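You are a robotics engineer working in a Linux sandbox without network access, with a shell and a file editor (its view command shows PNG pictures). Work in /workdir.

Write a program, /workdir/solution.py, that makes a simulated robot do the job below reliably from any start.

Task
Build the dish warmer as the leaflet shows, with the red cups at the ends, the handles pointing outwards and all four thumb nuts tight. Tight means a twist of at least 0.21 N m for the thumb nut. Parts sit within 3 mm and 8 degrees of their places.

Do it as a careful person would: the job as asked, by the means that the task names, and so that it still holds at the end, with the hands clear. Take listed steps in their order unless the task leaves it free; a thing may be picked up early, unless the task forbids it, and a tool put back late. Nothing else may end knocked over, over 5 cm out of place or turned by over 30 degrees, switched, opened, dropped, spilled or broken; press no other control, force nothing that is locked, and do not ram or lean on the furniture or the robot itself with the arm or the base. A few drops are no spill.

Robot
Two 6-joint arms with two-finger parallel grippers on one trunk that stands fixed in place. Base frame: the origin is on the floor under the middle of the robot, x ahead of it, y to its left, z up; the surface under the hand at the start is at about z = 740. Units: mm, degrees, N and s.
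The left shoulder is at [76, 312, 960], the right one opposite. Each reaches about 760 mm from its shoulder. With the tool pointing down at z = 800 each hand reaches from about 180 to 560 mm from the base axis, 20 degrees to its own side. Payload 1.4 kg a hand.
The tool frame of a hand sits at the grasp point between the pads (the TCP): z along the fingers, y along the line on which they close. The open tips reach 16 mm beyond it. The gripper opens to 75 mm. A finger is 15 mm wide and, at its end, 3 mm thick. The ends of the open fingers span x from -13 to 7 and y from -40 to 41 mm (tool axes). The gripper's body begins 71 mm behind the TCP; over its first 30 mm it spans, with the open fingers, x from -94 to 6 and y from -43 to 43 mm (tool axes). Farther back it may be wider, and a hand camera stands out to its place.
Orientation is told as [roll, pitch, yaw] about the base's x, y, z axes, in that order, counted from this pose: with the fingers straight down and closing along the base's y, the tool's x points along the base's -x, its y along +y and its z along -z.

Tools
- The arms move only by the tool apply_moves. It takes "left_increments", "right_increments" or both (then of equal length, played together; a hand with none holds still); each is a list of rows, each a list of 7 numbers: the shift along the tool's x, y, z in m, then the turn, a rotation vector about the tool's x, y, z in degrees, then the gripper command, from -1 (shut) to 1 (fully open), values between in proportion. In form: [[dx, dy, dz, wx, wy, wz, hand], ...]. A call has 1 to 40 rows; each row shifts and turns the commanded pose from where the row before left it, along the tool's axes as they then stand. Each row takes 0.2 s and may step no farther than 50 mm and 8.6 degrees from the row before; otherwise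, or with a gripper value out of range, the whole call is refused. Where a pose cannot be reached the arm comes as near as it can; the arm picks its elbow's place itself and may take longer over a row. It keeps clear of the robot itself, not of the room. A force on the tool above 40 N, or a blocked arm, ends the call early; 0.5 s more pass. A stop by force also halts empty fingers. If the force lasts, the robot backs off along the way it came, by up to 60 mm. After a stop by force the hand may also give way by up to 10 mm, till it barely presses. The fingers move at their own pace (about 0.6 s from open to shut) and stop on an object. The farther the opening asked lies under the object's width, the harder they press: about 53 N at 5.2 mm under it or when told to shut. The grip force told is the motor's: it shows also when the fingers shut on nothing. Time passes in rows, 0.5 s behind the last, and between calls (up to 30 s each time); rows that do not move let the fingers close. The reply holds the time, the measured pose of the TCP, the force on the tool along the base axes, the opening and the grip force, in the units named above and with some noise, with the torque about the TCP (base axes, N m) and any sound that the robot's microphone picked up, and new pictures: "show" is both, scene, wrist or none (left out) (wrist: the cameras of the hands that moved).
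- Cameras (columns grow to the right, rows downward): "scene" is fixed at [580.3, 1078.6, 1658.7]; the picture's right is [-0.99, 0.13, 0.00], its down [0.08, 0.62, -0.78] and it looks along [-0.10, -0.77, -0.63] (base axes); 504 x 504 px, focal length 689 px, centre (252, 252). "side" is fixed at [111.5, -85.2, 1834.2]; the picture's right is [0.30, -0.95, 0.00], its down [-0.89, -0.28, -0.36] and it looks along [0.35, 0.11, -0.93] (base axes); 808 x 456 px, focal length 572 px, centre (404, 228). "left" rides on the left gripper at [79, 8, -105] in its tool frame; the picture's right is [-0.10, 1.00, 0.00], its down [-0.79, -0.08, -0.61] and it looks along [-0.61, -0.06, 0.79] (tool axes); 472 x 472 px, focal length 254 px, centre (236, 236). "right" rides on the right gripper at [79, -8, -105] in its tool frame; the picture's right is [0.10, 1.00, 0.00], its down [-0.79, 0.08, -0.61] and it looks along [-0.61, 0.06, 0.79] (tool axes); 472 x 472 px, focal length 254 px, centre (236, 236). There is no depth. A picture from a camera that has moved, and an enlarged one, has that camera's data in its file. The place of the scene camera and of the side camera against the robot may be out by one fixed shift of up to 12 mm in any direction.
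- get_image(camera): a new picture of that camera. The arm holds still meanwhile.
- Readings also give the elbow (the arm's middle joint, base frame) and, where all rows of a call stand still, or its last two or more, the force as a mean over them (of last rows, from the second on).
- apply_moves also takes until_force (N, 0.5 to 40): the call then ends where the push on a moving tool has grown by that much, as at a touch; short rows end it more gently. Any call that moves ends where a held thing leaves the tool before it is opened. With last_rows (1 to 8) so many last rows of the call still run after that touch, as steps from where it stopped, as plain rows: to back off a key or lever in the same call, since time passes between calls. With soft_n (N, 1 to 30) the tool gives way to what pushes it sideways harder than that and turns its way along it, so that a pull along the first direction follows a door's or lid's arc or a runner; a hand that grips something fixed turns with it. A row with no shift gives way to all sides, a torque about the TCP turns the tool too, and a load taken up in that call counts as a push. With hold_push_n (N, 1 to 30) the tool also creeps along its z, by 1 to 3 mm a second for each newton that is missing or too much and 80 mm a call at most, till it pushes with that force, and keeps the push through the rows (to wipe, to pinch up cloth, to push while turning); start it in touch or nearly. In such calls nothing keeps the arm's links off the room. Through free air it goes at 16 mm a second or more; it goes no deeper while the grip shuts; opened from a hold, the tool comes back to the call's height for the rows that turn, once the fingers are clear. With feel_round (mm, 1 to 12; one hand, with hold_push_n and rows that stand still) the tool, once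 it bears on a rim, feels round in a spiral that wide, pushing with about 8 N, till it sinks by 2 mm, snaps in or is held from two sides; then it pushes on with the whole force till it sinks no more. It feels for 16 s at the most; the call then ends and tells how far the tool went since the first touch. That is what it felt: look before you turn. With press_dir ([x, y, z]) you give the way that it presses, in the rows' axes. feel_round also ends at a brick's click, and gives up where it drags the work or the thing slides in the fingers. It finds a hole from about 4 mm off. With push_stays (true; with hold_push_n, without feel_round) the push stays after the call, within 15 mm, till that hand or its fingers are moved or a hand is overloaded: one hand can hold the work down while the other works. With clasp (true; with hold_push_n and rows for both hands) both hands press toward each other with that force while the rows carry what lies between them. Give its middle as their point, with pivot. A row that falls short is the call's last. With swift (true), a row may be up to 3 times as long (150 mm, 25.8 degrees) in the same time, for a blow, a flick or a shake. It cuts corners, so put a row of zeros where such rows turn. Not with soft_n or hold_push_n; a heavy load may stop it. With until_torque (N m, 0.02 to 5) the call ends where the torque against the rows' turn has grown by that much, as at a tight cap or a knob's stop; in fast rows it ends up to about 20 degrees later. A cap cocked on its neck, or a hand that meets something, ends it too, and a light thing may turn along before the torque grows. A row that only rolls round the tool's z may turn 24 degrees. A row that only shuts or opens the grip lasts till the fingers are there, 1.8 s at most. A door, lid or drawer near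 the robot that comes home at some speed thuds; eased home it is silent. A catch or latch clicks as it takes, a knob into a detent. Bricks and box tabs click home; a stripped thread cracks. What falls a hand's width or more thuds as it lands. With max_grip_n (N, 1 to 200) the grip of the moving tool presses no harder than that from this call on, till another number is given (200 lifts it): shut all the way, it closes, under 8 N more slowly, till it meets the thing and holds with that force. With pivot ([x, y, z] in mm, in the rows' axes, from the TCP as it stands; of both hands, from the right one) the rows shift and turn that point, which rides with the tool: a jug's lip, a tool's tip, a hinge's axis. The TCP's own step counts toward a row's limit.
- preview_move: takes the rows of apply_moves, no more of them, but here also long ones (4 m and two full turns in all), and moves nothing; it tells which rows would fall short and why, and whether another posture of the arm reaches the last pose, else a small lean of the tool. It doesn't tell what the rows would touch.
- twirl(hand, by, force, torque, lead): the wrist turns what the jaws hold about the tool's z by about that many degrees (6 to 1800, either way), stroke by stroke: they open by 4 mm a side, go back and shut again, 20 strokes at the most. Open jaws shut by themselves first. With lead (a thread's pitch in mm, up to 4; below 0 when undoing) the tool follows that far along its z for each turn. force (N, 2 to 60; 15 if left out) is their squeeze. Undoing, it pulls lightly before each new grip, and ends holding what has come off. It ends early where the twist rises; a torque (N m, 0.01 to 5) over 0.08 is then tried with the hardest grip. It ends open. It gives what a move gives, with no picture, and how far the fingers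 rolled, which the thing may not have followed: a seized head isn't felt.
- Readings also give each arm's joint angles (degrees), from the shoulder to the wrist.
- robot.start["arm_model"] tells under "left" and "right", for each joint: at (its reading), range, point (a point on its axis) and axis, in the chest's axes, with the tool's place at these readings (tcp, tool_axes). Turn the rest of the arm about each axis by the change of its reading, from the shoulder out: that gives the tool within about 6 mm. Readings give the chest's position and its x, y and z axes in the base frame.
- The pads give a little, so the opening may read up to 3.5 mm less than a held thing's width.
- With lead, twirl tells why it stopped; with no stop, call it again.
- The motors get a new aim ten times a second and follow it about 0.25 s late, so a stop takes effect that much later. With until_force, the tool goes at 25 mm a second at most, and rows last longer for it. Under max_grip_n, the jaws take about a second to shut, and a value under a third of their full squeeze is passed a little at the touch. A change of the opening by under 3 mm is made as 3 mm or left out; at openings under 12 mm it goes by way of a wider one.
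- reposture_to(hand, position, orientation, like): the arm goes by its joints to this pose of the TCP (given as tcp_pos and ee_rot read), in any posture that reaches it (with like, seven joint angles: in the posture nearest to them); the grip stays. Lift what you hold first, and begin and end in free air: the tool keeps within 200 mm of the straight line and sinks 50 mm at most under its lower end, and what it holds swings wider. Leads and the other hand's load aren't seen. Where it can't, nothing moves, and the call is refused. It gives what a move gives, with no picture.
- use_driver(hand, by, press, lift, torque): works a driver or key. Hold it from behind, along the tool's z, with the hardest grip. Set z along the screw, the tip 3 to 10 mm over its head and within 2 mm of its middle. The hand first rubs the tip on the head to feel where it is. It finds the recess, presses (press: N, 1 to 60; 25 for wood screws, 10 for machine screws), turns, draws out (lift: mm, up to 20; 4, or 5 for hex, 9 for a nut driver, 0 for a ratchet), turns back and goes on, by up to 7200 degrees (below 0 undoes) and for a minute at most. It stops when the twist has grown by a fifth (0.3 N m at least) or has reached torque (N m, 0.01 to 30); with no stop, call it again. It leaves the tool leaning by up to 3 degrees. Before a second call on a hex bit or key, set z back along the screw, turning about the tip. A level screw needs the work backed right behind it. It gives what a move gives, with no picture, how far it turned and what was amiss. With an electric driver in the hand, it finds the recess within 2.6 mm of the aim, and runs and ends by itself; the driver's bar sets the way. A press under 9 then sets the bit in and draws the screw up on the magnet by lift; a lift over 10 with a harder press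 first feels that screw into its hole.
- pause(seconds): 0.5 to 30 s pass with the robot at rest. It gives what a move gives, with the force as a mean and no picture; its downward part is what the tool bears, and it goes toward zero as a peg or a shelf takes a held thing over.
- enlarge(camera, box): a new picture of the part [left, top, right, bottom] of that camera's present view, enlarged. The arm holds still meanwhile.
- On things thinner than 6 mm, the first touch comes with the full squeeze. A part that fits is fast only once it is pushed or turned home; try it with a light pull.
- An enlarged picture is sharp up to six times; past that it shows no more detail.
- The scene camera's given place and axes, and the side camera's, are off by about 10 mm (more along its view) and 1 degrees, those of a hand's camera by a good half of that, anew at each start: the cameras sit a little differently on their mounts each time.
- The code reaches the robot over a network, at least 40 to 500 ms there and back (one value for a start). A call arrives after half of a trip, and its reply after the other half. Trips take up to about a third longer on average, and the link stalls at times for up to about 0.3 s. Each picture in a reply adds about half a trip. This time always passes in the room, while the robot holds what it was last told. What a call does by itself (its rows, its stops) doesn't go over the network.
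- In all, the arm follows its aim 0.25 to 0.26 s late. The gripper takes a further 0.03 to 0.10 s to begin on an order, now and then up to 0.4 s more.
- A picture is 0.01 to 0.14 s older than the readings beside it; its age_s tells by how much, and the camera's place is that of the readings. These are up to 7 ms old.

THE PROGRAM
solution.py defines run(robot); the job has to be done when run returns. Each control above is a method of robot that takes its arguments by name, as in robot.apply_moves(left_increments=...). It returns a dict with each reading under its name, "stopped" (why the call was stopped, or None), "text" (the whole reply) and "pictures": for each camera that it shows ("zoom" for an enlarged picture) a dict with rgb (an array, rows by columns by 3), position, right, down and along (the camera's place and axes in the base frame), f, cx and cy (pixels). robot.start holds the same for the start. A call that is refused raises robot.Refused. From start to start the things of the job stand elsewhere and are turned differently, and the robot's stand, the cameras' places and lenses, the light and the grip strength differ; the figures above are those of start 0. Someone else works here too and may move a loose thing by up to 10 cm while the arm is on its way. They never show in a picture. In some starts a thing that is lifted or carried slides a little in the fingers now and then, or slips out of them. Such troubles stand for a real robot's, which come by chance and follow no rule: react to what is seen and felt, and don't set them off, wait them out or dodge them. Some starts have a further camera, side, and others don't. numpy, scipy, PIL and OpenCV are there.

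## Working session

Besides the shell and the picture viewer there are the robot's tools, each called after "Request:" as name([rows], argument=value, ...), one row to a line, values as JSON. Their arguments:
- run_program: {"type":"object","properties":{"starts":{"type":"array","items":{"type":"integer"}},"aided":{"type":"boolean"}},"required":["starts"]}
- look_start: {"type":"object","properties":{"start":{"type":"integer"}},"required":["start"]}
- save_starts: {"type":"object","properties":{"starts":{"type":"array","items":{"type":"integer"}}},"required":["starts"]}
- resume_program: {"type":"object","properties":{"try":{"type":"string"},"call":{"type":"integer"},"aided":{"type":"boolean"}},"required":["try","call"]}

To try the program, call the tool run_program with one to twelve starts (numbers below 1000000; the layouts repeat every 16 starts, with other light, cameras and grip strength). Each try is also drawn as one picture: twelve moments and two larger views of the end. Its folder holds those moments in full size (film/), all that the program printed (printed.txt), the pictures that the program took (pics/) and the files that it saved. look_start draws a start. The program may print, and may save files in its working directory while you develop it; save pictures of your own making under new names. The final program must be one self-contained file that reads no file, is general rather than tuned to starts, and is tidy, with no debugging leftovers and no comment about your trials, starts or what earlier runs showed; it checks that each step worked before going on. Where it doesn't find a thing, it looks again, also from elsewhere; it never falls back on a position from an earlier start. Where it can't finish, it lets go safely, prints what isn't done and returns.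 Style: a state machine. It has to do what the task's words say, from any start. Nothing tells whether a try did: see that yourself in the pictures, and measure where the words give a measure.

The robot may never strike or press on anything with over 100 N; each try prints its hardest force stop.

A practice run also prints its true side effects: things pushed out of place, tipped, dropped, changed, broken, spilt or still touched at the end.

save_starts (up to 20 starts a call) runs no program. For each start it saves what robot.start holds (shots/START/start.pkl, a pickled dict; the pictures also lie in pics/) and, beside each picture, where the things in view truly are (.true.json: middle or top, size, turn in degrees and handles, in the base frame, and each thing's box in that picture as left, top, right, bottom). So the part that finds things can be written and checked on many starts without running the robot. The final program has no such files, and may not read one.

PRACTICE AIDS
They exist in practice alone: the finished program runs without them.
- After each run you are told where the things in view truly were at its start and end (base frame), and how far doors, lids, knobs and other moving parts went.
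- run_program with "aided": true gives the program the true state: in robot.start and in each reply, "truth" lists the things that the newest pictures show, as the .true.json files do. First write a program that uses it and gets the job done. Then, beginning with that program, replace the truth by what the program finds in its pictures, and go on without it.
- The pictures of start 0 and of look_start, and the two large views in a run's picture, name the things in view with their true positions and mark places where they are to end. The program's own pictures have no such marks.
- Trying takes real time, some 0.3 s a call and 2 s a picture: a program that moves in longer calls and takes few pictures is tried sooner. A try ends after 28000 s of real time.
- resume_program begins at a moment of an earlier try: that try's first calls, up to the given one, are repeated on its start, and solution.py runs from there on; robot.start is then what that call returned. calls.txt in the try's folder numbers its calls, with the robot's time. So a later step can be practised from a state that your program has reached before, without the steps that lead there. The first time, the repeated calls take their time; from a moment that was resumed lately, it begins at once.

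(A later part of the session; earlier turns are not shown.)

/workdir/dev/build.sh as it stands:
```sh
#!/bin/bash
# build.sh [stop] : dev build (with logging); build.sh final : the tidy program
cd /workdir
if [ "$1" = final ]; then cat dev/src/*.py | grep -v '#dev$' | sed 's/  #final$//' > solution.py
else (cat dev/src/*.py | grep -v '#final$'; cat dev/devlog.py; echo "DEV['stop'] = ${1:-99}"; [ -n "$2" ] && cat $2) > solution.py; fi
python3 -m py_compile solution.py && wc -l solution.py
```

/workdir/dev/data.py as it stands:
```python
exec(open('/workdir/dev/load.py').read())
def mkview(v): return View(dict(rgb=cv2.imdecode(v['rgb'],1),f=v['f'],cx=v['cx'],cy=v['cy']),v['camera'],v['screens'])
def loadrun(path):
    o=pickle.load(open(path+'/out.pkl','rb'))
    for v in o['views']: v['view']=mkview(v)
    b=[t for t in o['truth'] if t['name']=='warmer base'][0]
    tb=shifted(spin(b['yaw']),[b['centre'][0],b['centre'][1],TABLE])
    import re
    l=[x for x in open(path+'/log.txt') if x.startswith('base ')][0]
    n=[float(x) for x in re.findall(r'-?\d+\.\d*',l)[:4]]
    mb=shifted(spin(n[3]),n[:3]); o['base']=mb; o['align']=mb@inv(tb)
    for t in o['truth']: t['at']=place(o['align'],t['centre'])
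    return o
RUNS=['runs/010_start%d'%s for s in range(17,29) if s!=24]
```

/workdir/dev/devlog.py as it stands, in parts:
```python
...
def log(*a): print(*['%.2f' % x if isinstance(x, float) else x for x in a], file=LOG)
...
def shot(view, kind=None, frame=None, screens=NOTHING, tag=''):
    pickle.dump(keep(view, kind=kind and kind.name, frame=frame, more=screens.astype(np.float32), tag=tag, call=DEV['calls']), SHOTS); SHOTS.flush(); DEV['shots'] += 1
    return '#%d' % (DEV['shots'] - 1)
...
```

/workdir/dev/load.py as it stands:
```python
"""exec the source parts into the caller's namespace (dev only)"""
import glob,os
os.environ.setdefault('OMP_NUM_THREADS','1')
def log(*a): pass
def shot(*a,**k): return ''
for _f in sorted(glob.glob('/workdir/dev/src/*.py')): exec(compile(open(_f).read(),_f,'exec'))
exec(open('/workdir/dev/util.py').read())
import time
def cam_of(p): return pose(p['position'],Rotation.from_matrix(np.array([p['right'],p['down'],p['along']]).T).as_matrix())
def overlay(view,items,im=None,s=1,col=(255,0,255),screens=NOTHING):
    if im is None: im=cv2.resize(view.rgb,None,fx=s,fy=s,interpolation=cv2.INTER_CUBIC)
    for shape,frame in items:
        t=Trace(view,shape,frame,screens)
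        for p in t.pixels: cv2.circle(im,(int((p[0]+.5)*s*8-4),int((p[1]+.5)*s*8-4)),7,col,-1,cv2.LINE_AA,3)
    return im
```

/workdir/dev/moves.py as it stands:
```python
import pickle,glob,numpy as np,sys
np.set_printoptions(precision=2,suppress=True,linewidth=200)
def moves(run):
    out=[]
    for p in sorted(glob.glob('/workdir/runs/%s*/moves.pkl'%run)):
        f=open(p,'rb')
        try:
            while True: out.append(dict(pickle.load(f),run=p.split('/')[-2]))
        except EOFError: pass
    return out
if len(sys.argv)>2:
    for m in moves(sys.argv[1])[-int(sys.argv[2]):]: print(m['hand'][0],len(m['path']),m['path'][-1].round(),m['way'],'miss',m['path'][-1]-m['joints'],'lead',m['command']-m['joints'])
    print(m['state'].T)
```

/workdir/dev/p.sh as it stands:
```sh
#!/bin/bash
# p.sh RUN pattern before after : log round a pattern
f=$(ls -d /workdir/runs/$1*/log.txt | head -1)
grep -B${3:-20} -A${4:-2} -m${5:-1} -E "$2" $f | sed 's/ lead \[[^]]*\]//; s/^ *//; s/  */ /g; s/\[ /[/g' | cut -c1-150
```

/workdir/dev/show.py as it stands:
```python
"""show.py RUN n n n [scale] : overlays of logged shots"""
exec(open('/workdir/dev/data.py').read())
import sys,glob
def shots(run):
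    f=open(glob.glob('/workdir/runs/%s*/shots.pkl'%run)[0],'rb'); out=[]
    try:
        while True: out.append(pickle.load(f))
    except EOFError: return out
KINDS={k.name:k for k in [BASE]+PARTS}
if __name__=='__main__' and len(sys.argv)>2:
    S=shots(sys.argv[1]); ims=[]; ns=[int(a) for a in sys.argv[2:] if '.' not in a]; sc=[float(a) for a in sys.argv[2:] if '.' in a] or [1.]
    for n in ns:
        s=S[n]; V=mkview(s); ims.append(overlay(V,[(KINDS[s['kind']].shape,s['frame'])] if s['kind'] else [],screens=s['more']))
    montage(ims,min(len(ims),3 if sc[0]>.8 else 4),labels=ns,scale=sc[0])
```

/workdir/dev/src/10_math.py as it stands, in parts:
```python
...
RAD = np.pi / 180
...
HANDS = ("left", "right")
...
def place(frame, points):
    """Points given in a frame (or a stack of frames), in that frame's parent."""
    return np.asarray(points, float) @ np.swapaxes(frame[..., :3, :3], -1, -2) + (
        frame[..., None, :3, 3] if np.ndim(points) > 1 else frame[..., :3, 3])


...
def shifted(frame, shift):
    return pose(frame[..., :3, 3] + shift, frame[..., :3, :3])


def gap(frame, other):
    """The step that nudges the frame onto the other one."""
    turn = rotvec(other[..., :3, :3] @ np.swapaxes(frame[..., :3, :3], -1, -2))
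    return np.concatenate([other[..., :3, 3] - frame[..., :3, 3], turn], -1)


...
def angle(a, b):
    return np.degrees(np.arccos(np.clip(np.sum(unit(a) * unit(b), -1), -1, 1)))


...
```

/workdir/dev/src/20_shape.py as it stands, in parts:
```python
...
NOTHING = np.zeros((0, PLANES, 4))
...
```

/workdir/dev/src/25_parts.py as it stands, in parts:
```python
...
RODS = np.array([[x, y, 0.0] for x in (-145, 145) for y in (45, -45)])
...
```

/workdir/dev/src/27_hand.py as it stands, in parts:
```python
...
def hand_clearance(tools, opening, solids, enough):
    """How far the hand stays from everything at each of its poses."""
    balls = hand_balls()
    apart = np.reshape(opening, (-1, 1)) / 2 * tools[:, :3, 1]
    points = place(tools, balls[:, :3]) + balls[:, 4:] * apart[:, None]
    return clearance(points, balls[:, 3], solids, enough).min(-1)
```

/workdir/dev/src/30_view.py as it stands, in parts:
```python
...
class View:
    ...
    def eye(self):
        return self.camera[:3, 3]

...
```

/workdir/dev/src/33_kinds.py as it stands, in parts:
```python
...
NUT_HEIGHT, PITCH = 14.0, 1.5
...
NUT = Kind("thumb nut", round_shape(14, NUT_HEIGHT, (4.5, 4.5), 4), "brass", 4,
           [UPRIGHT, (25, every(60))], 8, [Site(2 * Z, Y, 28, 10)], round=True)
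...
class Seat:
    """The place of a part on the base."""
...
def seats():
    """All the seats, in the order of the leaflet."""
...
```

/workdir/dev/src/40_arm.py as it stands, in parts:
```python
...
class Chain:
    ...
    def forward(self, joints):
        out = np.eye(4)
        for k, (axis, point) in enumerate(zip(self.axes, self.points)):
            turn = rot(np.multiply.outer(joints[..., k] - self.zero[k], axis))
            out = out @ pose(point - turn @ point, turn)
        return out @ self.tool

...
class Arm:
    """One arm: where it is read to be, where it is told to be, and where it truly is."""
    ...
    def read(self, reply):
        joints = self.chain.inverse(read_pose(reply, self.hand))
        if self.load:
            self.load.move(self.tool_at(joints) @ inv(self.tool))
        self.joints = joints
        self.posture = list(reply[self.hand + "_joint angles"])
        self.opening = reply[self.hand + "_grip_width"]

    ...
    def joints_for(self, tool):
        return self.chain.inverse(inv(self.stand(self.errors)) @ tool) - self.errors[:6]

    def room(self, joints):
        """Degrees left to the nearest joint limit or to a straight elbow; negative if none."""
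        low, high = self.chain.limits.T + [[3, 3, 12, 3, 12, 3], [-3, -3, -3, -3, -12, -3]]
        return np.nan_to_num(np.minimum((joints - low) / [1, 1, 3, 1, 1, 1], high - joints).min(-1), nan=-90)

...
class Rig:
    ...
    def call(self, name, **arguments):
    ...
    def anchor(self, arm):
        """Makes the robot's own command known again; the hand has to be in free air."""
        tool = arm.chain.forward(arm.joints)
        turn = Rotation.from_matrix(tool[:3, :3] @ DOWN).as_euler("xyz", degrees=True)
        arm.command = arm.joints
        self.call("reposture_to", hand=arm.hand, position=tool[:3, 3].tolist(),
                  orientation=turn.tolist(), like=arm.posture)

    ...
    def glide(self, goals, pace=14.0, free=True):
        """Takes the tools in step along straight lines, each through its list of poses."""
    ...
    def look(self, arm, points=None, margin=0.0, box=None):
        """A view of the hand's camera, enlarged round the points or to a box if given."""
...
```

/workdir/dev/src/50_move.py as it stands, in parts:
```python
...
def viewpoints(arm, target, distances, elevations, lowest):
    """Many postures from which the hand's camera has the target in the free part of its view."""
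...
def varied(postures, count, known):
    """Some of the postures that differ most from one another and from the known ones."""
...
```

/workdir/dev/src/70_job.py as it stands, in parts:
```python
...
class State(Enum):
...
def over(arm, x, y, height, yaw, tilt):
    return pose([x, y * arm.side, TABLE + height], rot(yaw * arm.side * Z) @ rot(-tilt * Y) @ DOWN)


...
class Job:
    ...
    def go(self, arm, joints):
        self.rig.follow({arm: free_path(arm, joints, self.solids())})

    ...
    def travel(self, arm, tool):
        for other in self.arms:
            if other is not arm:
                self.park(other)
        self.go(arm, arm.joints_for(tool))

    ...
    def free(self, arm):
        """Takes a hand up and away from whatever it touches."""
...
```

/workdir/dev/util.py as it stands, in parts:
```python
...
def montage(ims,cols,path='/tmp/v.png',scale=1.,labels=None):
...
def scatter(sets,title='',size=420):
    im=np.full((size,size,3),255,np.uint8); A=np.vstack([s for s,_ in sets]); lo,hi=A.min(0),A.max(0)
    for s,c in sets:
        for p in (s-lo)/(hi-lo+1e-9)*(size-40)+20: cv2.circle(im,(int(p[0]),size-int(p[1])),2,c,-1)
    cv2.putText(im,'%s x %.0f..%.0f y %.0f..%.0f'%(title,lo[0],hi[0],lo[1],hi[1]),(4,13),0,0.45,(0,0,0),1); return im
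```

```bash
cd /workdir; cat > /tmp/a.py <<'E'
import sys; sys.argv=['x']
exec(open('/workdir/dev/load.py').read())
exec(open('/workdir/dev/moves.py').read())
ims=[]
for run in ('024_start21','024_start0'):
  M=[m for m in moves(run) if m['free'] and m['hand']=='left' and abs(m['sag']).max()<.01]
  print(len(M))
  for k in (1,2,3):
    sets=[]
    for w,short,c in ((1,1,(255,0,0)),(-1,1,(0,0,255)),(1,0,(255,170,120)),(-1,0,(120,200,255))):
        P=[(m['joints'][1],(m['command']-m['joints'])[k]) for m in M if m['way'][k]==w and (abs(m['path'][-1]-m['before']).max()<12)==short and (m['joints']-m['before'])[k]*w>.1]
        if P: sets.append((np.array(P),c))
    sets.append((np.array([(x,y) for x in range(0,80,8) for y in (-3,0,3)]),(0,0,0)))
    ims.append(scatter(sets,'%s J%d vs J2'%(run[-2:],k+1)))
montage(ims,3)
E
python3 /tmp/a.py
```

```text
139
150
```

View /tmp/v.png

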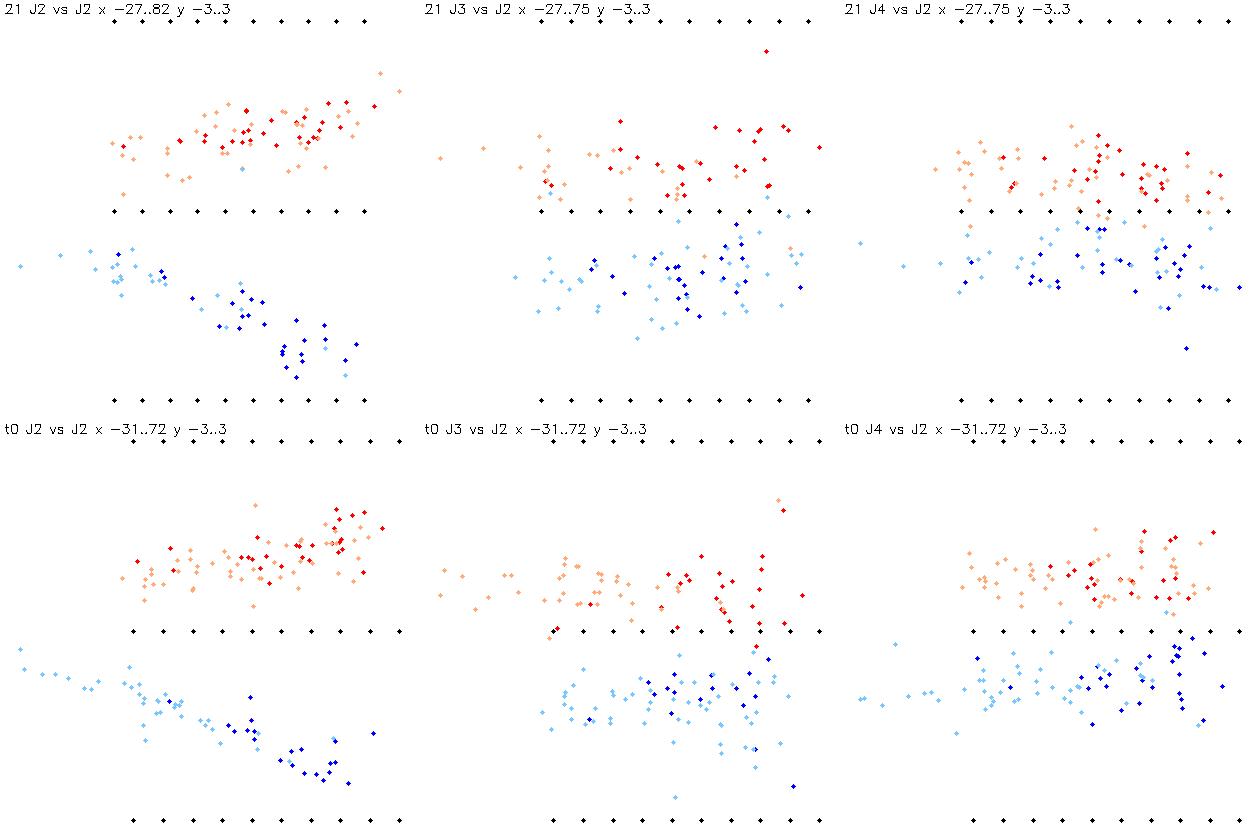

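```bash
cd /workdir; cat > /tmp/a.py <<'E'
import sys; sys.argv=['x']
exec(open('/workdir/dev/load.py').read())
exec(open('/workdir/dev/moves.py').read())
st=pickle.load(open(glob.glob('/workdir/shots/*/start.pkl')[0],'rb')); A=Arm('left',st)
def jac(q): return np.array([gap(A.chain.forward(q),A.chain.forward(q+.01*e))/.01 for e in np.eye(6)]).T
for run in ('024_start21','024_start0','024_start17'):
 for hand in HANDS:
  M=[m for m in moves(run) if m['free'] and m['hand']==hand and abs(m['sag']).max()<.01]
  if len(M)<30: continue
  Q=np.array([m['joints'] for m in M]); W=np.array([m['way'] for m in M]); L=np.array([m['command']-m['joints'] for m in M]); D=Q-np.array([m['before'] for m in M])
  R=np.zeros_like(L); s=''
  for k in range(6):
    g=np.sin(Q[:,1]*RAD) if k==1 else np.sin((Q[:,1]+Q[:,2])*RAD)-.9 if k==2 else np.sin((Q[:,1]+Q[:,2]+Q[:,3])*RAD) if k==3 else 0*Q[:,0]
    F=np.c_[1+0*g,g,W[:,k],W[:,k]*g]; ok=(D[:,k]*W[:,k]>.1)
    c=np.linalg.lstsq(F[ok],L[ok,k],rcond=None)[0]; R[ok,k]=(L[:,k]-F@c)[ok]; s+=' %s %.2f'%(c.round(2) if k in(1,2,3) else c[[0,2]].round(2),R[ok,k].std())
  C=np.array([jac(q)@r for q,r in zip(Q,R)]); C0=np.array([jac(m['joints'])@(m['path'][-1]-m['joints']) for m in M])
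  print(run[4:],hand[0],len(M),s); print('   resid',C.std(0),'now',C0.std(0),'corr',np.corrcoef(R[:,1:4].T)[[0,0,1],[1,2,2]])
E
python3 /tmp/a.py
```

```text
start21 l 139  [0.02 0.28] 0.27 [-0.05 -0.32  0.85  0.98] 0.36 [-0.15  0.15  0.88  0.13] 0.47 [-0.1  -0.21  0.64  0.3 ] 0.34 [-0.06  0.83] 0.29 [0.06 0.78] 0.24
   resid [1.52 1.74 2.24 0.3  0.28 0.26] now [2.08 2.17 3.01 0.33 0.46 0.31] corr [-0.47  0.24 -0.72]
start21 r 56  [0.02 0.17] 0.23 [ 0.05 -0.46  0.87  0.87] 0.26 [-0.28  0.29  1.11  0.03] 0.47 [ 0.02 -0.3   0.67  0.53] 0.36 [0.   0.98] 0.23 [0.02 0.72] 0.18
   resid [1.34 1.47 1.64 0.24 0.21 0.23] now [2.   1.88 3.5  0.39 0.55 0.31] corr [-0.65  0.44 -0.79]
start0 l 150  [0.04 0.23] 0.22 [-0.14 -0.25  0.9   0.96] 0.26 [-0.25  0.1   0.94  0.33] 0.42 [0.03 0.09 0.78 0.33] 0.33 [-0.02  0.88] 0.34 [0.03 0.9 ] 0.19
   resid [1.42 1.47 1.71 0.27 0.32 0.23] now [1.8  1.61 2.79 0.33 0.46 0.28] corr [-0.62  0.43 -0.67]
start0 r 62  [0.03 0.2 ] 0.23 [-0.   -0.4   0.93  0.83] 0.27 [-0.21  0.04  0.85  0.3 ] 0.42 [-0.01 -0.13  0.84 -0.24] 0.30 [-0.02  0.9 ] 0.25 [0.03 0.79] 0.17
   resid [1.19 1.41 1.36 0.23 0.26 0.23] now [1.58 1.79 2.57 0.32 0.39 0.28] corr [-0.75  0.63 -0.78]
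start17 l 69  [-0.01  0.3 ] 0.26 [-0.03 -0.65  0.83  0.94] 0.34 [-0.06  0.81  0.79 -1.02] 0.54 [-0.07 -0.16  0.76  0.56] 0.35 [0.09 0.73] 0.23 [0.   0.77] 0.25
   resid [1.35 1.31 1.69 0.23 0.25 0.19] now [1.56 1.72 2.28 0.27 0.34 0.19] corr [-0.73  0.65 -0.84]
```

```bash
cd /workdir; dev/p.sh 024_start21 "#139" 24 0 | grep -v "in hand"; python3 dev/show.py 024_start21 133 135 137 139 141 143 144 145 .75
```

```text
== PICK call 299 t 580.80 cpu 46.47
left 32 free miss [-0.55 1.59 -0.19 0.41 0.41 0.15] F [-12.9, -7.3, 0.4] w 34.10
track pillar sup 0.98 seen 1.00 [0.66 -0.44 1.85 -1.94 -3.14 -0. ] #132
left 5 free miss [0.58 0.79 1.09 0.12 0.18 0.35] F [0.3, 0.9, 3.4] w 34.10
left 2 touch miss [0.42 1.68 1.3 0.16 -0.19 0.18] F [0.9, 1.0, 3.8] w 34.10
gripped [18.9] 20
left 6 free miss [-1.56 1.53 -5.04 -0.09 0.84 0.35] F [4.2, 2.2, -3.2] w 18.90
track pillar sup 0.97 seen 0.78 [0.98 -1.39 0.76 -1.7 -1.34 0.02] #133
== FIT call 306 t 598.60 cpu 46.64
left 16 free miss [-3.96 -2.85 -2.55 0.25 0.67 -0.39] F [-11.7, 6.7, -1.5] w 18.90
track pillar sup 0.91 seen 0.79 [0.23 0.55 0.46 0.7 -0.32 -0.17] #134
track base sup 0.80 seen 0.32 [-0.46 1.08 -0.18 -0.3 0.13 -0.35] #135
offset [-5.72 4.5 113.82] tilt 1.43
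lowest 2
left 3 free miss [3.05 0.11 5.29 0.02 -0.58 0.08] F [4.7, -4.3, 0.2] w 18.90
track pillar sup 0.95 seen 0.78 [-0.1 -0.35 0.11 -0.46 0.2 -0.04] #136
track base sup 0.76 seen 0.08 [1.54 0.85 -0.02 0.17 -0.19 0.08] #137
offset [-0.99 -1.9 103.29] tilt 0.97
left 8 touch miss [-0.23 -4.49 10.21 -2.27 0.1 -0.33] F [1.3, -1.3, 6.3] w 18.90
track pillar sup 0.91 seen 1.00 [0.07 -0.07 -0.03 0.03 -0.06 0.02] #138
track base sup 0.87 seen 0.09 [-2.42 1.94 -11.41 -0.03 0.37 -0.23] #139
```

View /tmp/v.png

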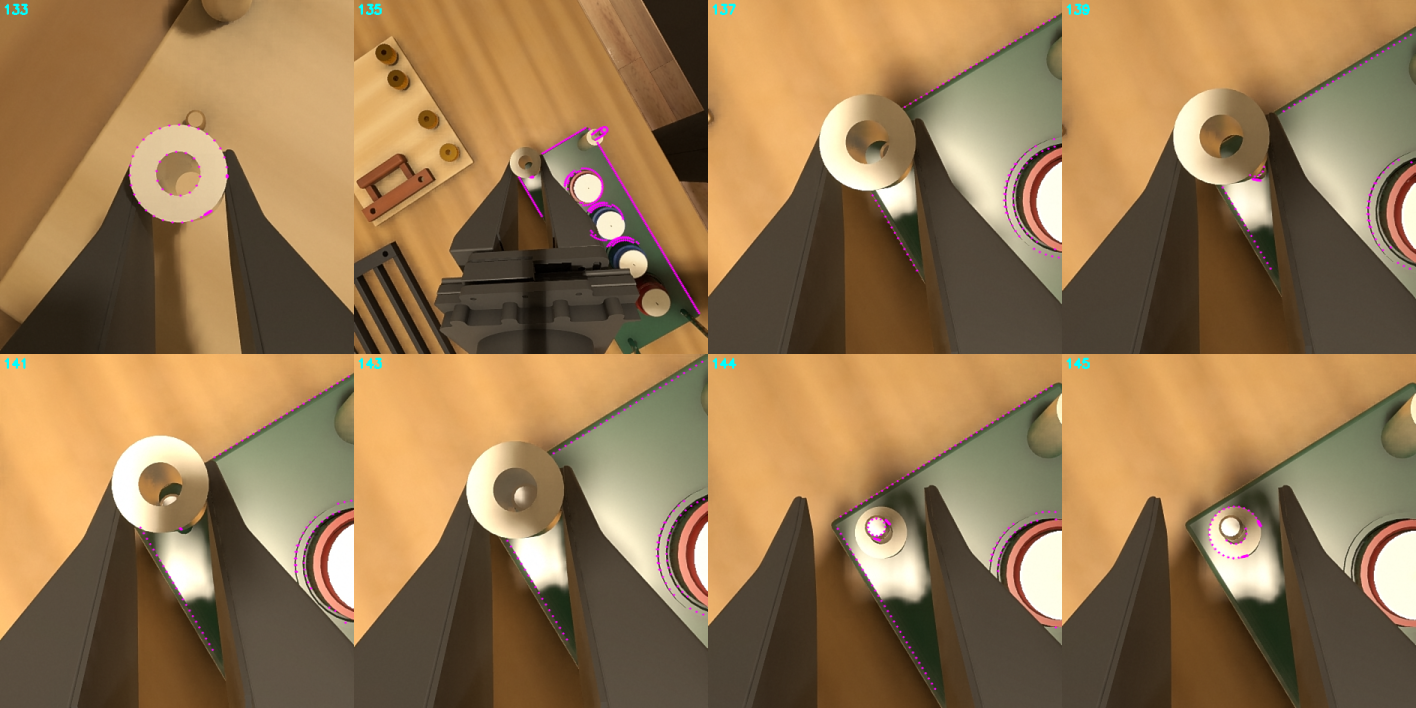

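```bash
cd /workdir; dev/p.sh 024_start17 "out of reach" 7 12; echo; dev/p.sh 024_start0 "slipped out" 14 10;  echo; dev/p.sh 024_start0 "missed the tea" 7 0 2; echo;  dev/p.sh 024_start0 "round the snuffer" 8 0 3; dev/p.sh 024_start0 "base is not where" 5 0 2; grep -h "out of reach" runs/024*/text.txt | cut -c1-220
```

```text
track base sup 0.65 seen 0.14 [-0.27 -0.43 1.51 0.04 0.27 0.1 ] #112
offset [-1.27 -0.71 10.09] tilt 0.91
left 6 touch miss [0.39 0.05 2.9 -0.22 0.39 -0.22] F [6.2, -7.5, 6.7] w 36.40
track tea light sup 0.90 seen 0.47 [-0.31 -0.26 0.56 0.1 0.33 -0. ] #113
in hand [0.24 -0.18 13.1 ] [0.02 0.02 -1. ]
track base sup 0.66 seen 0.13 [-0.17 0.22 -0.28 -0. 0.35 -0.02] #114
offset [0.23 0.26 2.35] tilt 0.22
SETBACK a pose is out of reach
== RECOVER call 250 t 399.80 cpu 49.90
SETBACK a pose is out of reach
== RECOVER call 252 t 401.60 cpu 49.91
SETBACK a pose is out of reach
== RECOVER call 254 t 403.30 cpu 49.91
SETBACK a pose is out of reach
== RECOVER call 256 t 405.00 cpu 49.92
SETBACK a pose is out of reach
== GIVE_UP call 258 t 406.70 cpu 49.93

left 2 touch miss [0.66 0.47 0.74 -0.02 0.02 0.31] F [0.9, 0.5, 3.0] w 22.00
right 2 touch miss [0.81 1.35 2.52 -0.04 -0.3 -0.13] F [0.4, 1.2, 2.7] w 22.00
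left 1 touch miss [0.11 0.64 -0.92 -0.25 -0.02 0.11] F [1.1, 0.1, 2.5] w 22.00
right 1 touch miss [0.81 2.12 3.66 0.16 -0.32 0.07] F [5.9, 3.5, -0.5] w 22.00
left 1 touch miss [0.1 1.14 -0.74 0.05 -0.1 0.21] F [-2.2, 3.4, -2.3] w 22.00
right 1 touch miss [0.55 1.39 1.36 0.08 -0.13 0.07] F [0.9, 1.9, 0.6] w 22.00
gripped [7.8, 7.8] 8
left 2 touch miss [-2.17 -0.38 -5.26 -0.07 0.54 -0.18] F [-0.7, 0.9, -12.0] w 7.80
right 2 touch miss [-4.06 -3.2 -3.9 -0.65 1.14 -0.1 ] F [-3.6, -2.3, -15.8] w 7.80
weight (array([-0.06, -3.87, -3.15, 2.06, -0.5 , 0.16]), array([0. , -2.08, -1.46, 0.47, -1.06, 0.06])) (array([0.04, -5.38, -4.15, -1.28, 0.02, 0.1 ]
left 1 touch miss [-1.53 0.38 -4.96 -0.17 0.56 0.02] F [0.9, 0.4, -12.6] w 7.80
right 1 touch miss [-4.54 -3.51 -3.52 -0.72 1.32 -0.2 ] F [-4.4, -2.4, -15.0] w 7.80
weight (array([-0.03, -3.79, -3.17, 2.05, 0.38, 0.22]), array([0. , -2.08, -1.46, 0.47, -1.08, 0.06])) (array([0.05, -5.4 , -3.96, -3.2 , 0.01, -0. ])
!! apply_moves stopped in row 24 (right hand): the held thing left the tool; the commanded pose is now the measured one | left joints allow a turn abo
SETBACK the base has slipped out of the hand
== RECOVER call 76 t 148.60 cpu 32.12
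left 2 touch miss [21.62 18.17 12.14 -0.12 9.19 -41.3 ] F [-9.5, -6.3, 17.7] w 7.10
SETBACK an arm has fallen short of its way
== RECOVER call 80 t 155.80 cpu 32.15
left 7 touch miss [6.26 -1.79 -5.25 0.3 -0.28 -0.31] F [0.6, 0.4, -3.3] w 25.10
right 7 touch miss [0.65 -0.26 -0.59 0.1 0.15 0.52] F [1.2, -1.0, -3.5] w 8.10
== CHOOSE call 88 t 166.90 cpu 32.18
== SEARCH call 88 t 166.90 cpu 32.18
right 9 free miss [-1.15 -1.79 2.46 -0.15 -0.17 -0.58] F [4.9, -2.5, 0.4] w 8.10
left 11 free miss [0.72 1.07 1.5 0.1 -0.3 0.24] F [3.8, -2.6, 1.8] w 0.00

track tea light sup 0.85 seen 1.00 [-3.27 -1.2 -1.1 1.57 0.89 -0. ] #81
left 5 free miss [1.76 -0.53 1.68 0.18 -0.16 0.27] F [-0.3, 0.7, 2.6] w 52.40
left 2 touch miss [1.37 0.52 2.41 -0.04 -0.15 0.08] F [-0.2, 0.1, 2.4] w 52.40
left 1 touch miss [2.46 -0.35 3.47 0.06 -0.35 -0.03] F [10.0, 0.9, -1.1] w 52.40
left 1 touch miss [3.14 0.78 -1.13 0.15 -0.66 0.06] F [11.7, 1.5, -2.5] w 52.40
left 1 touch miss [2.53 -0.3 -2.73 -0.04 -0.35 0.08] F [10.3, 0.8, -1.3] w 52.40
gripped [43.1] 38
SETBACK the fingers have missed the tea light
--
== PICK call 231 t 427.90 cpu 54.50
left 7 free miss [0.23 -1.44 -0.28 0.26 -0.21 0.05] F [-11.0, -2.8, -1.2] w 51.80
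track tea light sup 0.78 seen 1.00 [-3.4 -1.51 -1.09 -1.07 -1.21 0. ] #84
left 5 free miss [-0.63 0.43 1.38 0.18 -0.33 0.06] F [1.9, 1.3, 2.8] w 51.80
left 2 touch miss [-1.86 -0.59 3.24 -0.01 0.34 0.07] F [-12.3, -2.8, 3.9] w 51.80
left 1 touch miss [-0.06 -0.04 -0.47 0.07 0.05 -0.03] F [-8.2, -1.7, 1.0] w 51.80
gripped [43.1] 38
SETBACK the fingers have missed the tea light

right 16 free miss [-1.02 -1.42 5.82 -0.76 -0.77 -0.29] F [4.0, -2.2, 2.8] w 31.30
left 14 free miss [0.68 -1.18 -2.88 0.53 -0.1 -0.47] F [-5.1, 0.5, 1.2] w 38.10
track snuffer sup 0.90 seen 1.00 [-2.8 0.23 -0.89 0.19 0.02 -0.18] #112
left 5 free miss [1.64 0.8 -0.06 0.14 0.24 0.16] F [-7.2, 1.7, 4.3] w 38.10
left 2 touch miss [2.36 0.43 8.46 0.05 -0.25 0.15] F [-4.7, 3.2, 9.9] w 38.10
left 3 touch miss [3.77 0.57 12.49 -0.05 -0.18 0.18] F [-2.2, 3.3, 11.2] w 38.40
left 3 touch miss [5.16 0.65 14.05 -0.04 -0.19 0.28] F [-1.2, 3.4, 12.4] w 38.40
left 3 touch miss [6.72 0.88 14.45 -0.25 -0.19 0.29] F [2.6, 4.2, 13.1] w 38.40
SETBACK the fingers do not get down round the snuffer
--
== PICK call 328 t 615.10 cpu 61.50
right 8 free miss [0.92 -1.55 -3.05 -0.22 -0.16 0.06] F [-4.9, 2.8, 1.6] w 37.50
track snuffer sup 0.92 seen 1.00 [1.4 1.31 1.29 -0.96 -0.97 -0.77] #118
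right 4 free miss [-0.92 -0.5 -0.09 -0.13 0.53 -0.02] F [-5.6, -1.0, 2.4] w 37.50
right 2 touch miss [3.07 -1.28 8.32 -0.11 0.08 0.02] F [-6.2, 0.0, 9.2] w 37.50
right 3 touch miss [4.19 -1.72 12.38 -0.09 0.2 -0.01] F [2.3, -3.8, 11.7] w 37.50
right 3 touch miss [5.42 -2.17 14.52 -0.09 0.2 -0.01] F [3.8, -4.1, 12.6] w 37.50
right 3 touch miss [4.85 -2.32 14.52 -0.08 0.48 0.01] F [4.7, -4.3, 12.0] w 37.50
SETBACK the fingers do not get down round the snuffer
--
== PICK call 344 t 644.80 cpu 62.93
right 15 free miss [0.17 0.04 -0.79 -0.39 -0.15 0.13] F [-5.9, 0.9, 1.3] w 38.10
track snuffer sup 0.92 seen 1.00 [-2.91 1.53 0.94 -1.01 -1. -0.31] #121
right 5 free miss [1.64 -0.32 -0.39 -0.09 -0.09 -0.04] F [-3.7, 0.1, 3.0] w 38.10
right 2 touch miss [1.45 -0.53 8.42 -0.09 -0.09 -0.04] F [-4.5, 0.8, 9.0] w 38.10
right 3 touch miss [2.08 -0.79 12.43 -0.14 -0.04 -0.07] F [-2.8, 0.6, 10.0] w 38.10
right 3 touch miss [2.65 -0.96 14.23 -0.07 0.03 0.04] F [0.6, -1.5, 10.5] w 38.10
right 3 touch miss [3.27 -1.17 14.22 -0.07 0.03 -0.07] F [-1.0, -0.5, 12.6] w 38.10
SETBACK the fingers do not get down round the snuffer
lowest 2
left 2 free miss [-0.05 -0.63 -2.49 0.22 -0.38 -0.28] F [0.3, -0.9, 2.0] w 17.70
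track pillar sup 0.97 seen 0.59 [0.19 0.14 0.24 0.25 -0.4 0.07] #180
in hand [-8.92 -0.37 21.44] [-0.7 -0.02 0.71]
track base sup 0.76 seen 0.02 [-1.02 -1.19 -0.31 -0.09 0.13 -0.07] #181
SETBACK the base is not where it was
--
== FIT call 557 t 1016.40 cpu 104.34
left 19 free miss [0.91 0.98 -1.83 0.5 -0.69 0.18] F [-5.2, 5.2, -0.7] w 17.70
track pillar sup 0.92 seen 0.57 [0.13 0.06 0.21 -0.03 -0.16 -0. ] #221
in hand [-9.01 -0.22 22.31] [-0.71 -0.01 0.7 ]
track base sup 0.79 seen 0.04 [-0.76 -0.75 -0.48 0.24 0.02 0.75] #222
SETBACK the base is not where it was
80 apply_moves ['left hand out of reach, approached as far as the arm can: row 1 (row 1: joint 6 at its end (1 is at the shoulder); short by 7.0 mm and 5.0 degrees)', "left joints allow a turn about the tool's z of: [0.0
610 apply_moves ['right hand out of reach, approached as far as the arm can: row 10 (row 10: joint 4 at its end (1 is at the shoulder); short by 25.0 mm and 3.0 degrees)', "right joints allow a turn about the tool's z of
611 apply_moves ['left hand out of reach, approached as far as the arm can: row 6 (row 6: joint 4 at its end (1 is at the shoulder); short by 7.0 mm and 0.0 degrees)', "left joints allow a turn about the tool's z of: [10
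612 apply_moves ['left hand out of reach, approached as far as the arm can: row 2 (row 2: joint 4 at its end (1 is at the shoulder); short by 10.0 mm and 0.0 degrees)', "left joints allow a turn about the tool's z of: [1
564 apply_moves ['left hand out of reach, approached as far as the arm can: row 6 (row 6: joint 4 at its end (1 is at the shoulder); short by 2.0 mm and 3.0 degrees)', "left joints allow a turn about the tool's z of: [15
569 apply_moves ["left hand out of reach, approached as far as the arm can: row 17 (row 17: the arm would meet the robot's body; short by 2.0 mm and 4.0 degrees)", "left joints allow a turn about the tool's z of: [110.0,
```

```bash
cd /workdir; python3 dev/show.py 024_start0 81 84 112 118 180 181 .8; cp /tmp/v.png /tmp/v1.png; python3 dev/moves.py 024_start17 3; dev/p.sh 024_start17 "out of reach" 22 0 | grep -v "in hand"
```

```text
l 3 [49. 73. 30. 80. 88. 96.] [-1.  1.  1. -1. -1. -1.] miss [ 0.18 -1.27  0.79 -0.85 -0.24  0.01] lead [-0.07  0.04  1.43 -1.56 -0.72 -0.69]
l 1 [49. 73. 29. 80. 88. 96.] [-0. -1.  1. -1. -1. -0.] miss [-0.08 -0.51  0.56 -0.43 -0.26 -0.09] lead [ 0.   -2.74  1.21 -1.14 -0.74 -0.07]
l 6 [49. 73. 34. 76. 88. 96.] [-1.  1.  1. -1. -1. -1.] miss [ 0.18 -0.44  1.45 -1.11  0.43  0.41] lead [-0.07  0.88  2.1  -1.81 -0.05 -0.3 ]
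[[ 0.08 -0.46  0.02 -0.07  0.17  0.02]
 [ 0.33  1.77  0.63  0.64  0.65  0.72]]
== FIT call 240 t 385.70 cpu 49.04
left 22 free miss [-0.83 -0.91 -1.21 0.12 0.38 -0.33] F [-5.7, 7.0, 0.7] w 36.40
track tea light sup 0.91 seen 0.73 [-0.01 -0.04 -0.6 -0.03 0.46 0.02] #107
track base sup 0.79 seen 0.53 [-2.25 -0.6 -0.84 -0.03 -0.06 -0.02] #108
offset [0.6 1.53 36.68] tilt 1.16
lowest 3
left 3 free miss [-0.66 4.4 -7.79 1.17 0.67 0.16] F [-6.2, 5.9, 0.6] w 36.40
track tea light sup 0.83 seen 0.57 [0.01 -0.32 0.2 -0.31 0. 0.01] #109
track base sup 0.65 seen 0.12 [1.17 0.99 0.72 0. 0.36 0.17] #110
offset [-3.82 -2.28 6.6 ] tilt 1.26
left 1 free miss [-0.58 0.77 -2.25 0.47 0.05 0.01] F [3.9, -4.5, -2.5] w 36.40
track tea light sup 0.87 seen 0.72 [-0.15 0.06 0.43 0.63 0.08 -0. ] #111
track base sup 0.65 seen 0.14 [-0.27 -0.43 1.51 0.04 0.27 0.1 ] #112
offset [-1.27 -0.71 10.09] tilt 0.91
left 6 touch miss [0.39 0.05 2.9 -0.22 0.39 -0.22] F [6.2, -7.5, 6.7] w 36.40
track tea light sup 0.90 seen 0.47 [-0.31 -0.26 0.56 0.1 0.33 -0. ] #113
track base sup 0.66 seen 0.13 [-0.17 0.22 -0.28 -0. 0.35 -0.02] #114
offset [0.23 0.26 2.35] tilt 0.22
SETBACK a pose is out of reach
```

View /tmp/v1.png

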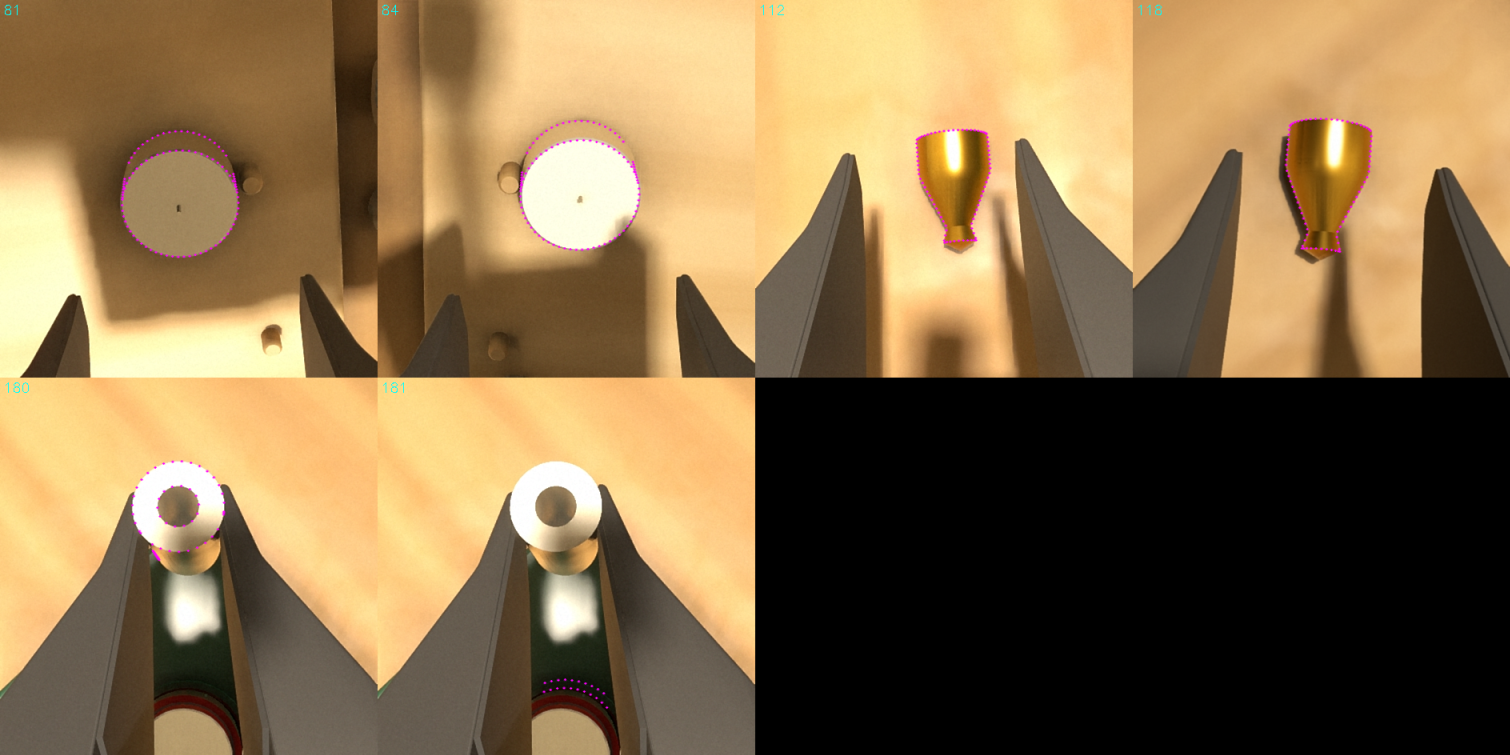

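```bash
cd /workdir; dev/p.sh 024_start21 "handle does not go" 66 0 | grep -v "in hand\|track handle" | head -46; python3 dev/show.py 024_start21 242 243 246 247 250 251 .8
```

```text
offset [-2.6 0.89 46.13] tilt 1.11
lowest 2
left 2 free miss [3.33 -0.62 1.22 -0.29 -0.7 0.12] F [1.1, -0.9, 1.0] w 14.90
track base sup 0.80 seen 0.12 [3.09 2.03 0.05 0.13 -0.4 0.44] #240
offset [-2.54 -2.34 31.57] tilt 0.32
left 1 free miss [1.47 -0.25 1.16 0.17 -0.13 -0.29] F [4.6, -2.0, -0.4] w 14.90
track base sup 0.76 seen 0.10 [0.64 0.02 0.01 0.02 0.08 0.23] #242
offset [-0.09 -0.98 29.44] tilt 0.32
left 6 touch miss [-0.48 0.43 5.86 -0.4 0.76 0.21] F [1.1, 0.3, 9.3] w 14.90
track base sup 0.72 seen 0.09 [-0.96 -0.72 0.17 -0.06 0.27 0.11] #244
offset [0.57 -0.33 20.63] tilt 0.75
stuck [0.74 1.04 22.71] trim [-0.51 -0.73 0. ]
left 9 touch miss [-2.24 0.04 6.02 0.09 0.5 0.23] F [0.9, 2.1, 9.5] w 14.90
track base sup 0.68 seen 0.09 [-1.25 -0.56 0.02 0.05 0.19 0.02] #246
offset [-0.04 0.44 20.45] tilt 0.48
stuck [0.12 1.91 22.65] trim [-0.6 -2.07 0. ]
left 8 touch miss [-0.65 1.61 5.61 0.06 0.38 0.18] F [0.4, 0.9, 7.5] w 14.90
track base sup 0.66 seen 0.08 [0.43 0.71 -0.28 0.08 -0.01 0.03] #248
offset [0.6 -1.14 20.35] tilt 0.28
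stuck [0.76 0.39 22.62] trim [-1.13 -2.34 0. ]
left 9 touch miss [-2.92 0.38 5.94 -0.07 0.47 0.02] F [-0.2, 2.4, 8.3] w 14.90
track base sup 0.72 seen 0.09 [-1.11 -0.89 0.22 0.05 0.18 -0.02] #250
offset [-0.05 -0.2 20.27] tilt 0.49
stuck [0.14 1.35 22.6 ] trim [-1.23 -3.29 0. ]
left 9 touch miss [-2.04 1.05 5.17 0.03 0.27 0.11] F [0.4, 1.7, 7.9] w 14.90
track base sup 0.73 seen 0.09 [-0.08 0.18 -0.31 0.01 -0.01 -0.03] #252
offset [-0.33 -1.29 19.97] tilt 0.22
stuck [-0.15 0.41 22.51] trim [-1.12 -3.57 0. ]
left 8 touch miss [-1.41 0.32 5.48 -0.05 0.31 -0.08] F [-0.7, 1.0, 8.1] w 14.90
track base sup 0.75 seen 0.09 [-0.28 -0.3 -0.02 0.03 0.09 -0.09] #254
offset [-0.6 -2.08 20.07] tilt 0.26
stuck [-0.41 -0.44 22.54] trim [-0.83 -3.27 0. ]
left 9 touch miss [-0.92 0.44 5.49 0.1 0.25 0.03] F [-0.1, -0.3, 8.4] w 14.90
track base sup 0.71 seen 0.09 [0.15 0.06 -0.01 -0.03 -0.05 -0.04] #256
offset [-0.42 -2.11 20.06] tilt 0.23
stuck [-0.24 -0.46 22.54] trim [-0.67 -2.95 0. ]
left 9 touch miss [-1.32 0.31 5.9 0.04 0.59 -0.04] F [0.9, 0.2, 8.7] w 14.90
track base sup 0.74 seen 0.09 [-0.06 -0.19 0.19 -0.03 -0.02 -0.02] #258
offset [-0.16 -1.4 20.35] tilt 0.57
stuck [0.01 0.09 22.63] trim [-0.67 -3.01 0. ]
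left 9 touch miss [-1.43 -0.34 5.56 0.18 0.48 0.23] F [-1.3, 1.7, 8.5] w 14.90
track base sup 0.77 seen 0.09 [-0.48 0.1 -0.32 0.1 0.08 -0.1 ] #260
offset [-1.03 -1.81 20.17] tilt 0.49
stuck [-0.87 -0.23 22.57] trim [-0.07 -2.85 0. ]
SETBACK the handle does not go into its seat
```

View /tmp/v.png

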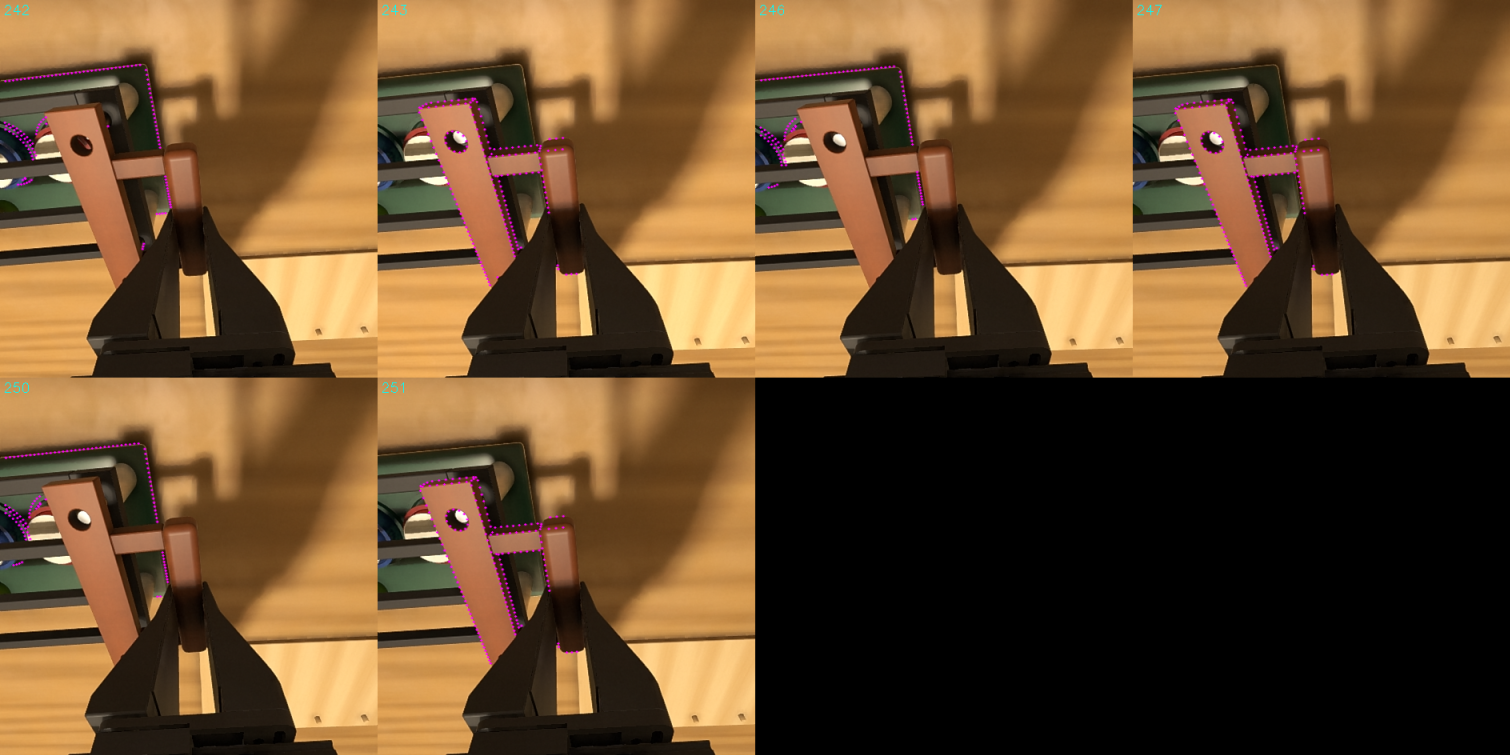

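```bash
cd /workdir; cat > dev/x4.py <<'E'

def x_choose(self):
    if DEV.get('began'): return x_old(self) if len(self.filled) < 1 and self.setbacks < 3 else State.DONE
    DEV['began'] = 1
    arm = self.arms[0]; arm.jaws = 38
    for lean, x, yaw in ((0, 330, 0), (20, 350, 0), (30, 370, 0), (38, 380, 0), (45, 390, 0), (52, 400, 0), (-30, 380, 90), (-45, 380, 90), (-52, 380, 90)):
        tool = over(arm, x, 300 if yaw == 0 else 270, 0, yaw, lean)
        low = -hand_clearance(tool[None], 38, NOTHING, 30)[0]
        if arm.room(arm.joints_for(shifted(tool, low * Z))) < 0: log('  no reach', lean); continue
        self.travel(arm, shifted(tool, (low + 45) * Z))
        self.rig.glide({arm: [shifted(tool, (low - 8) * Z)]}, 5, free=False)
        log('  touch lean', lean, 'true lean', float(angle(arm.tool[:3, 2], -Z)), 'model says', hand_clearance(arm.tool[None], 38, NOTHING, 30), 'tcp', arm.tool[:3, 3], self.rig.last['left_contact_force'])
        self.rig.glide({arm: [shifted(tool, (low + 45) * Z)]}, free=False)
    self.go(arm, arm.joints_for(over(arm, 450, 300, 200, 0, 0)))
    a = arm.tool
    for s in (1, -1):
        r = self.rig.call('apply_moves', left_increments=[[-0.04 * s, 0, 0, 0, 0, 0, 0]] * 5 + [[0] * 7] * 2)
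        log('  reach', gap(a, arm.tool), r['text'][-400:])
    self.rig.anchor(arm)
    self.todo = [Seat(NUT, seats()[-1].frame, 13.6, 10, 0.5)]
    return State.CHOOSE
x_old = Job.choose; Job.choose = x_choose
def x_tighten(self):
    arm = self.plan.arm
    shot(self.rig.look(arm, arm.tool[None, :3, 3], 25), tag='twirl')
    arm.load = None
    for by in (360, 1800, 1800, 1800):
        before = arm.tool
        reply = self.rig.call("twirl", hand=arm.hand, by=by, force=15, torque=0.3, lead=PITCH)
        log('  twirled', gap(before, arm.tool), arm.joints, shot(self.rig.look(arm, arm.tool[None, :3, 3], 25), tag='twirl'), reply['text'], list(reply))
    arm.command, arm.jaws = arm.joints, arm.opening
    self.free(arm)
    for j in varied(viewpoints(arm, place(self.base.frame, RODS[-1] + 100 * Z), (170, 220), (15, 40), 120), 2, [arm.joints]):
        self.go(arm, j); log(shot(self.rig.look(arm, place(self.base.frame, RODS[-1:] + 100 * Z), 25)))
    return State.DONE
Job.tighten = x_tighten
E
dev/build.sh 20 dev/x4.py; python3 - <<'E'
import json,glob
for f in sorted(glob.glob('/workdir/shots/*/pics/*side*.true.json')+glob.glob('/workdir/shots/*/pics/*scene*.true.json'))[:0]: print(f)
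E
```

```text
2221 solution.py
```

Request:
run_program(starts=[21])

```text
start 21: the program ran to its end; ended at 246 s after 116 calls; force stops 1, the hardest at 40 N; side effects: none; picture: runs/025_start21/film.png
truly, at the start (base frame, mm): warmer base middle [452.0, 79.0, 792.0], turned -3.0 degrees; top grid middle [703.0, 0.0, 746.0], turned -90.0 degrees; candle cup middle [514.0, 370.0, 758.0], turned -90.0 degrees; tea light middle [586.0, 440.0, 756.0], turned -90.0 degrees; candle cup middle [514.0, 440.0, 758.0], turned -90.0 degrees; tea light middle [586.0, 370.0, 756.0], turned -90.0 degrees; candle cup middle [514.0, 230.0, 758.0], turned -90.0 degrees; tea light middle [586.0, 300.0, 756.0], turned -90.0 degrees; candle cup middle [514.0, 300.0, 758.0], turned -90.0 degrees; tea light middle [586.0, 230.0, 756.0], turned -90.0 degrees; china pillar middle [668.0, 519.0, 749.0], turned -6.0 degrees; china pillar middle [636.0, 382.0, 775.0], turned -51.0 degrees; china pillar middle [661.0, 322.0, 775.0], turned 100.0 degrees; china pillar middle [636.0, 183.0, 767.0], turned 160.0 degrees; wooden handle middle [594.0, -235.0, 756.0], turned -86.0 degrees; wooden handle middle [679.0, -368.0, 755.0], turned -28.0 degrees
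truly, at the end (base frame, mm): warmer base middle [347.0, 0.0, 792.0], turned 92.0 degrees; top grid middle [703.0, 0.0, 746.0], turned -90.0 degrees; candle cup middle [514.0, 370.0, 758.0], turned -90.0 degrees; tea light middle [586.0, 440.0, 756.0], turned -90.0 degrees; candle cup middle [514.0, 440.0, 758.0], turned -90.0 degrees; tea light middle [586.0, 370.0, 756.0], turned -90.0 degrees; candle cup middle [514.0, 230.0, 758.0], turned -90.0 degrees; tea light middle [586.0, 300.0, 756.0], turned -90.0 degrees; candle cup middle [337.0, -90.0, 764.0], turned 62.0 degrees; tea light middle [586.0, 230.0, 756.0], turned -90.0 degrees; china pillar middle [668.0, 519.0, 749.0], turned -6.0 degrees; china pillar middle [636.0, 382.0, 775.0], turned -51.0 degrees; china pillar middle [661.0, 322.0, 775.0], turned 100.0 degrees; china pillar middle [636.0, 183.0, 767.0], turned 160.0 degrees; wooden handle middle [594.0, -235.0, 756.0], turned -86.0 degrees; wooden handle middle [679.0, -368.0, 755.0], turned -28.0 degrees
```

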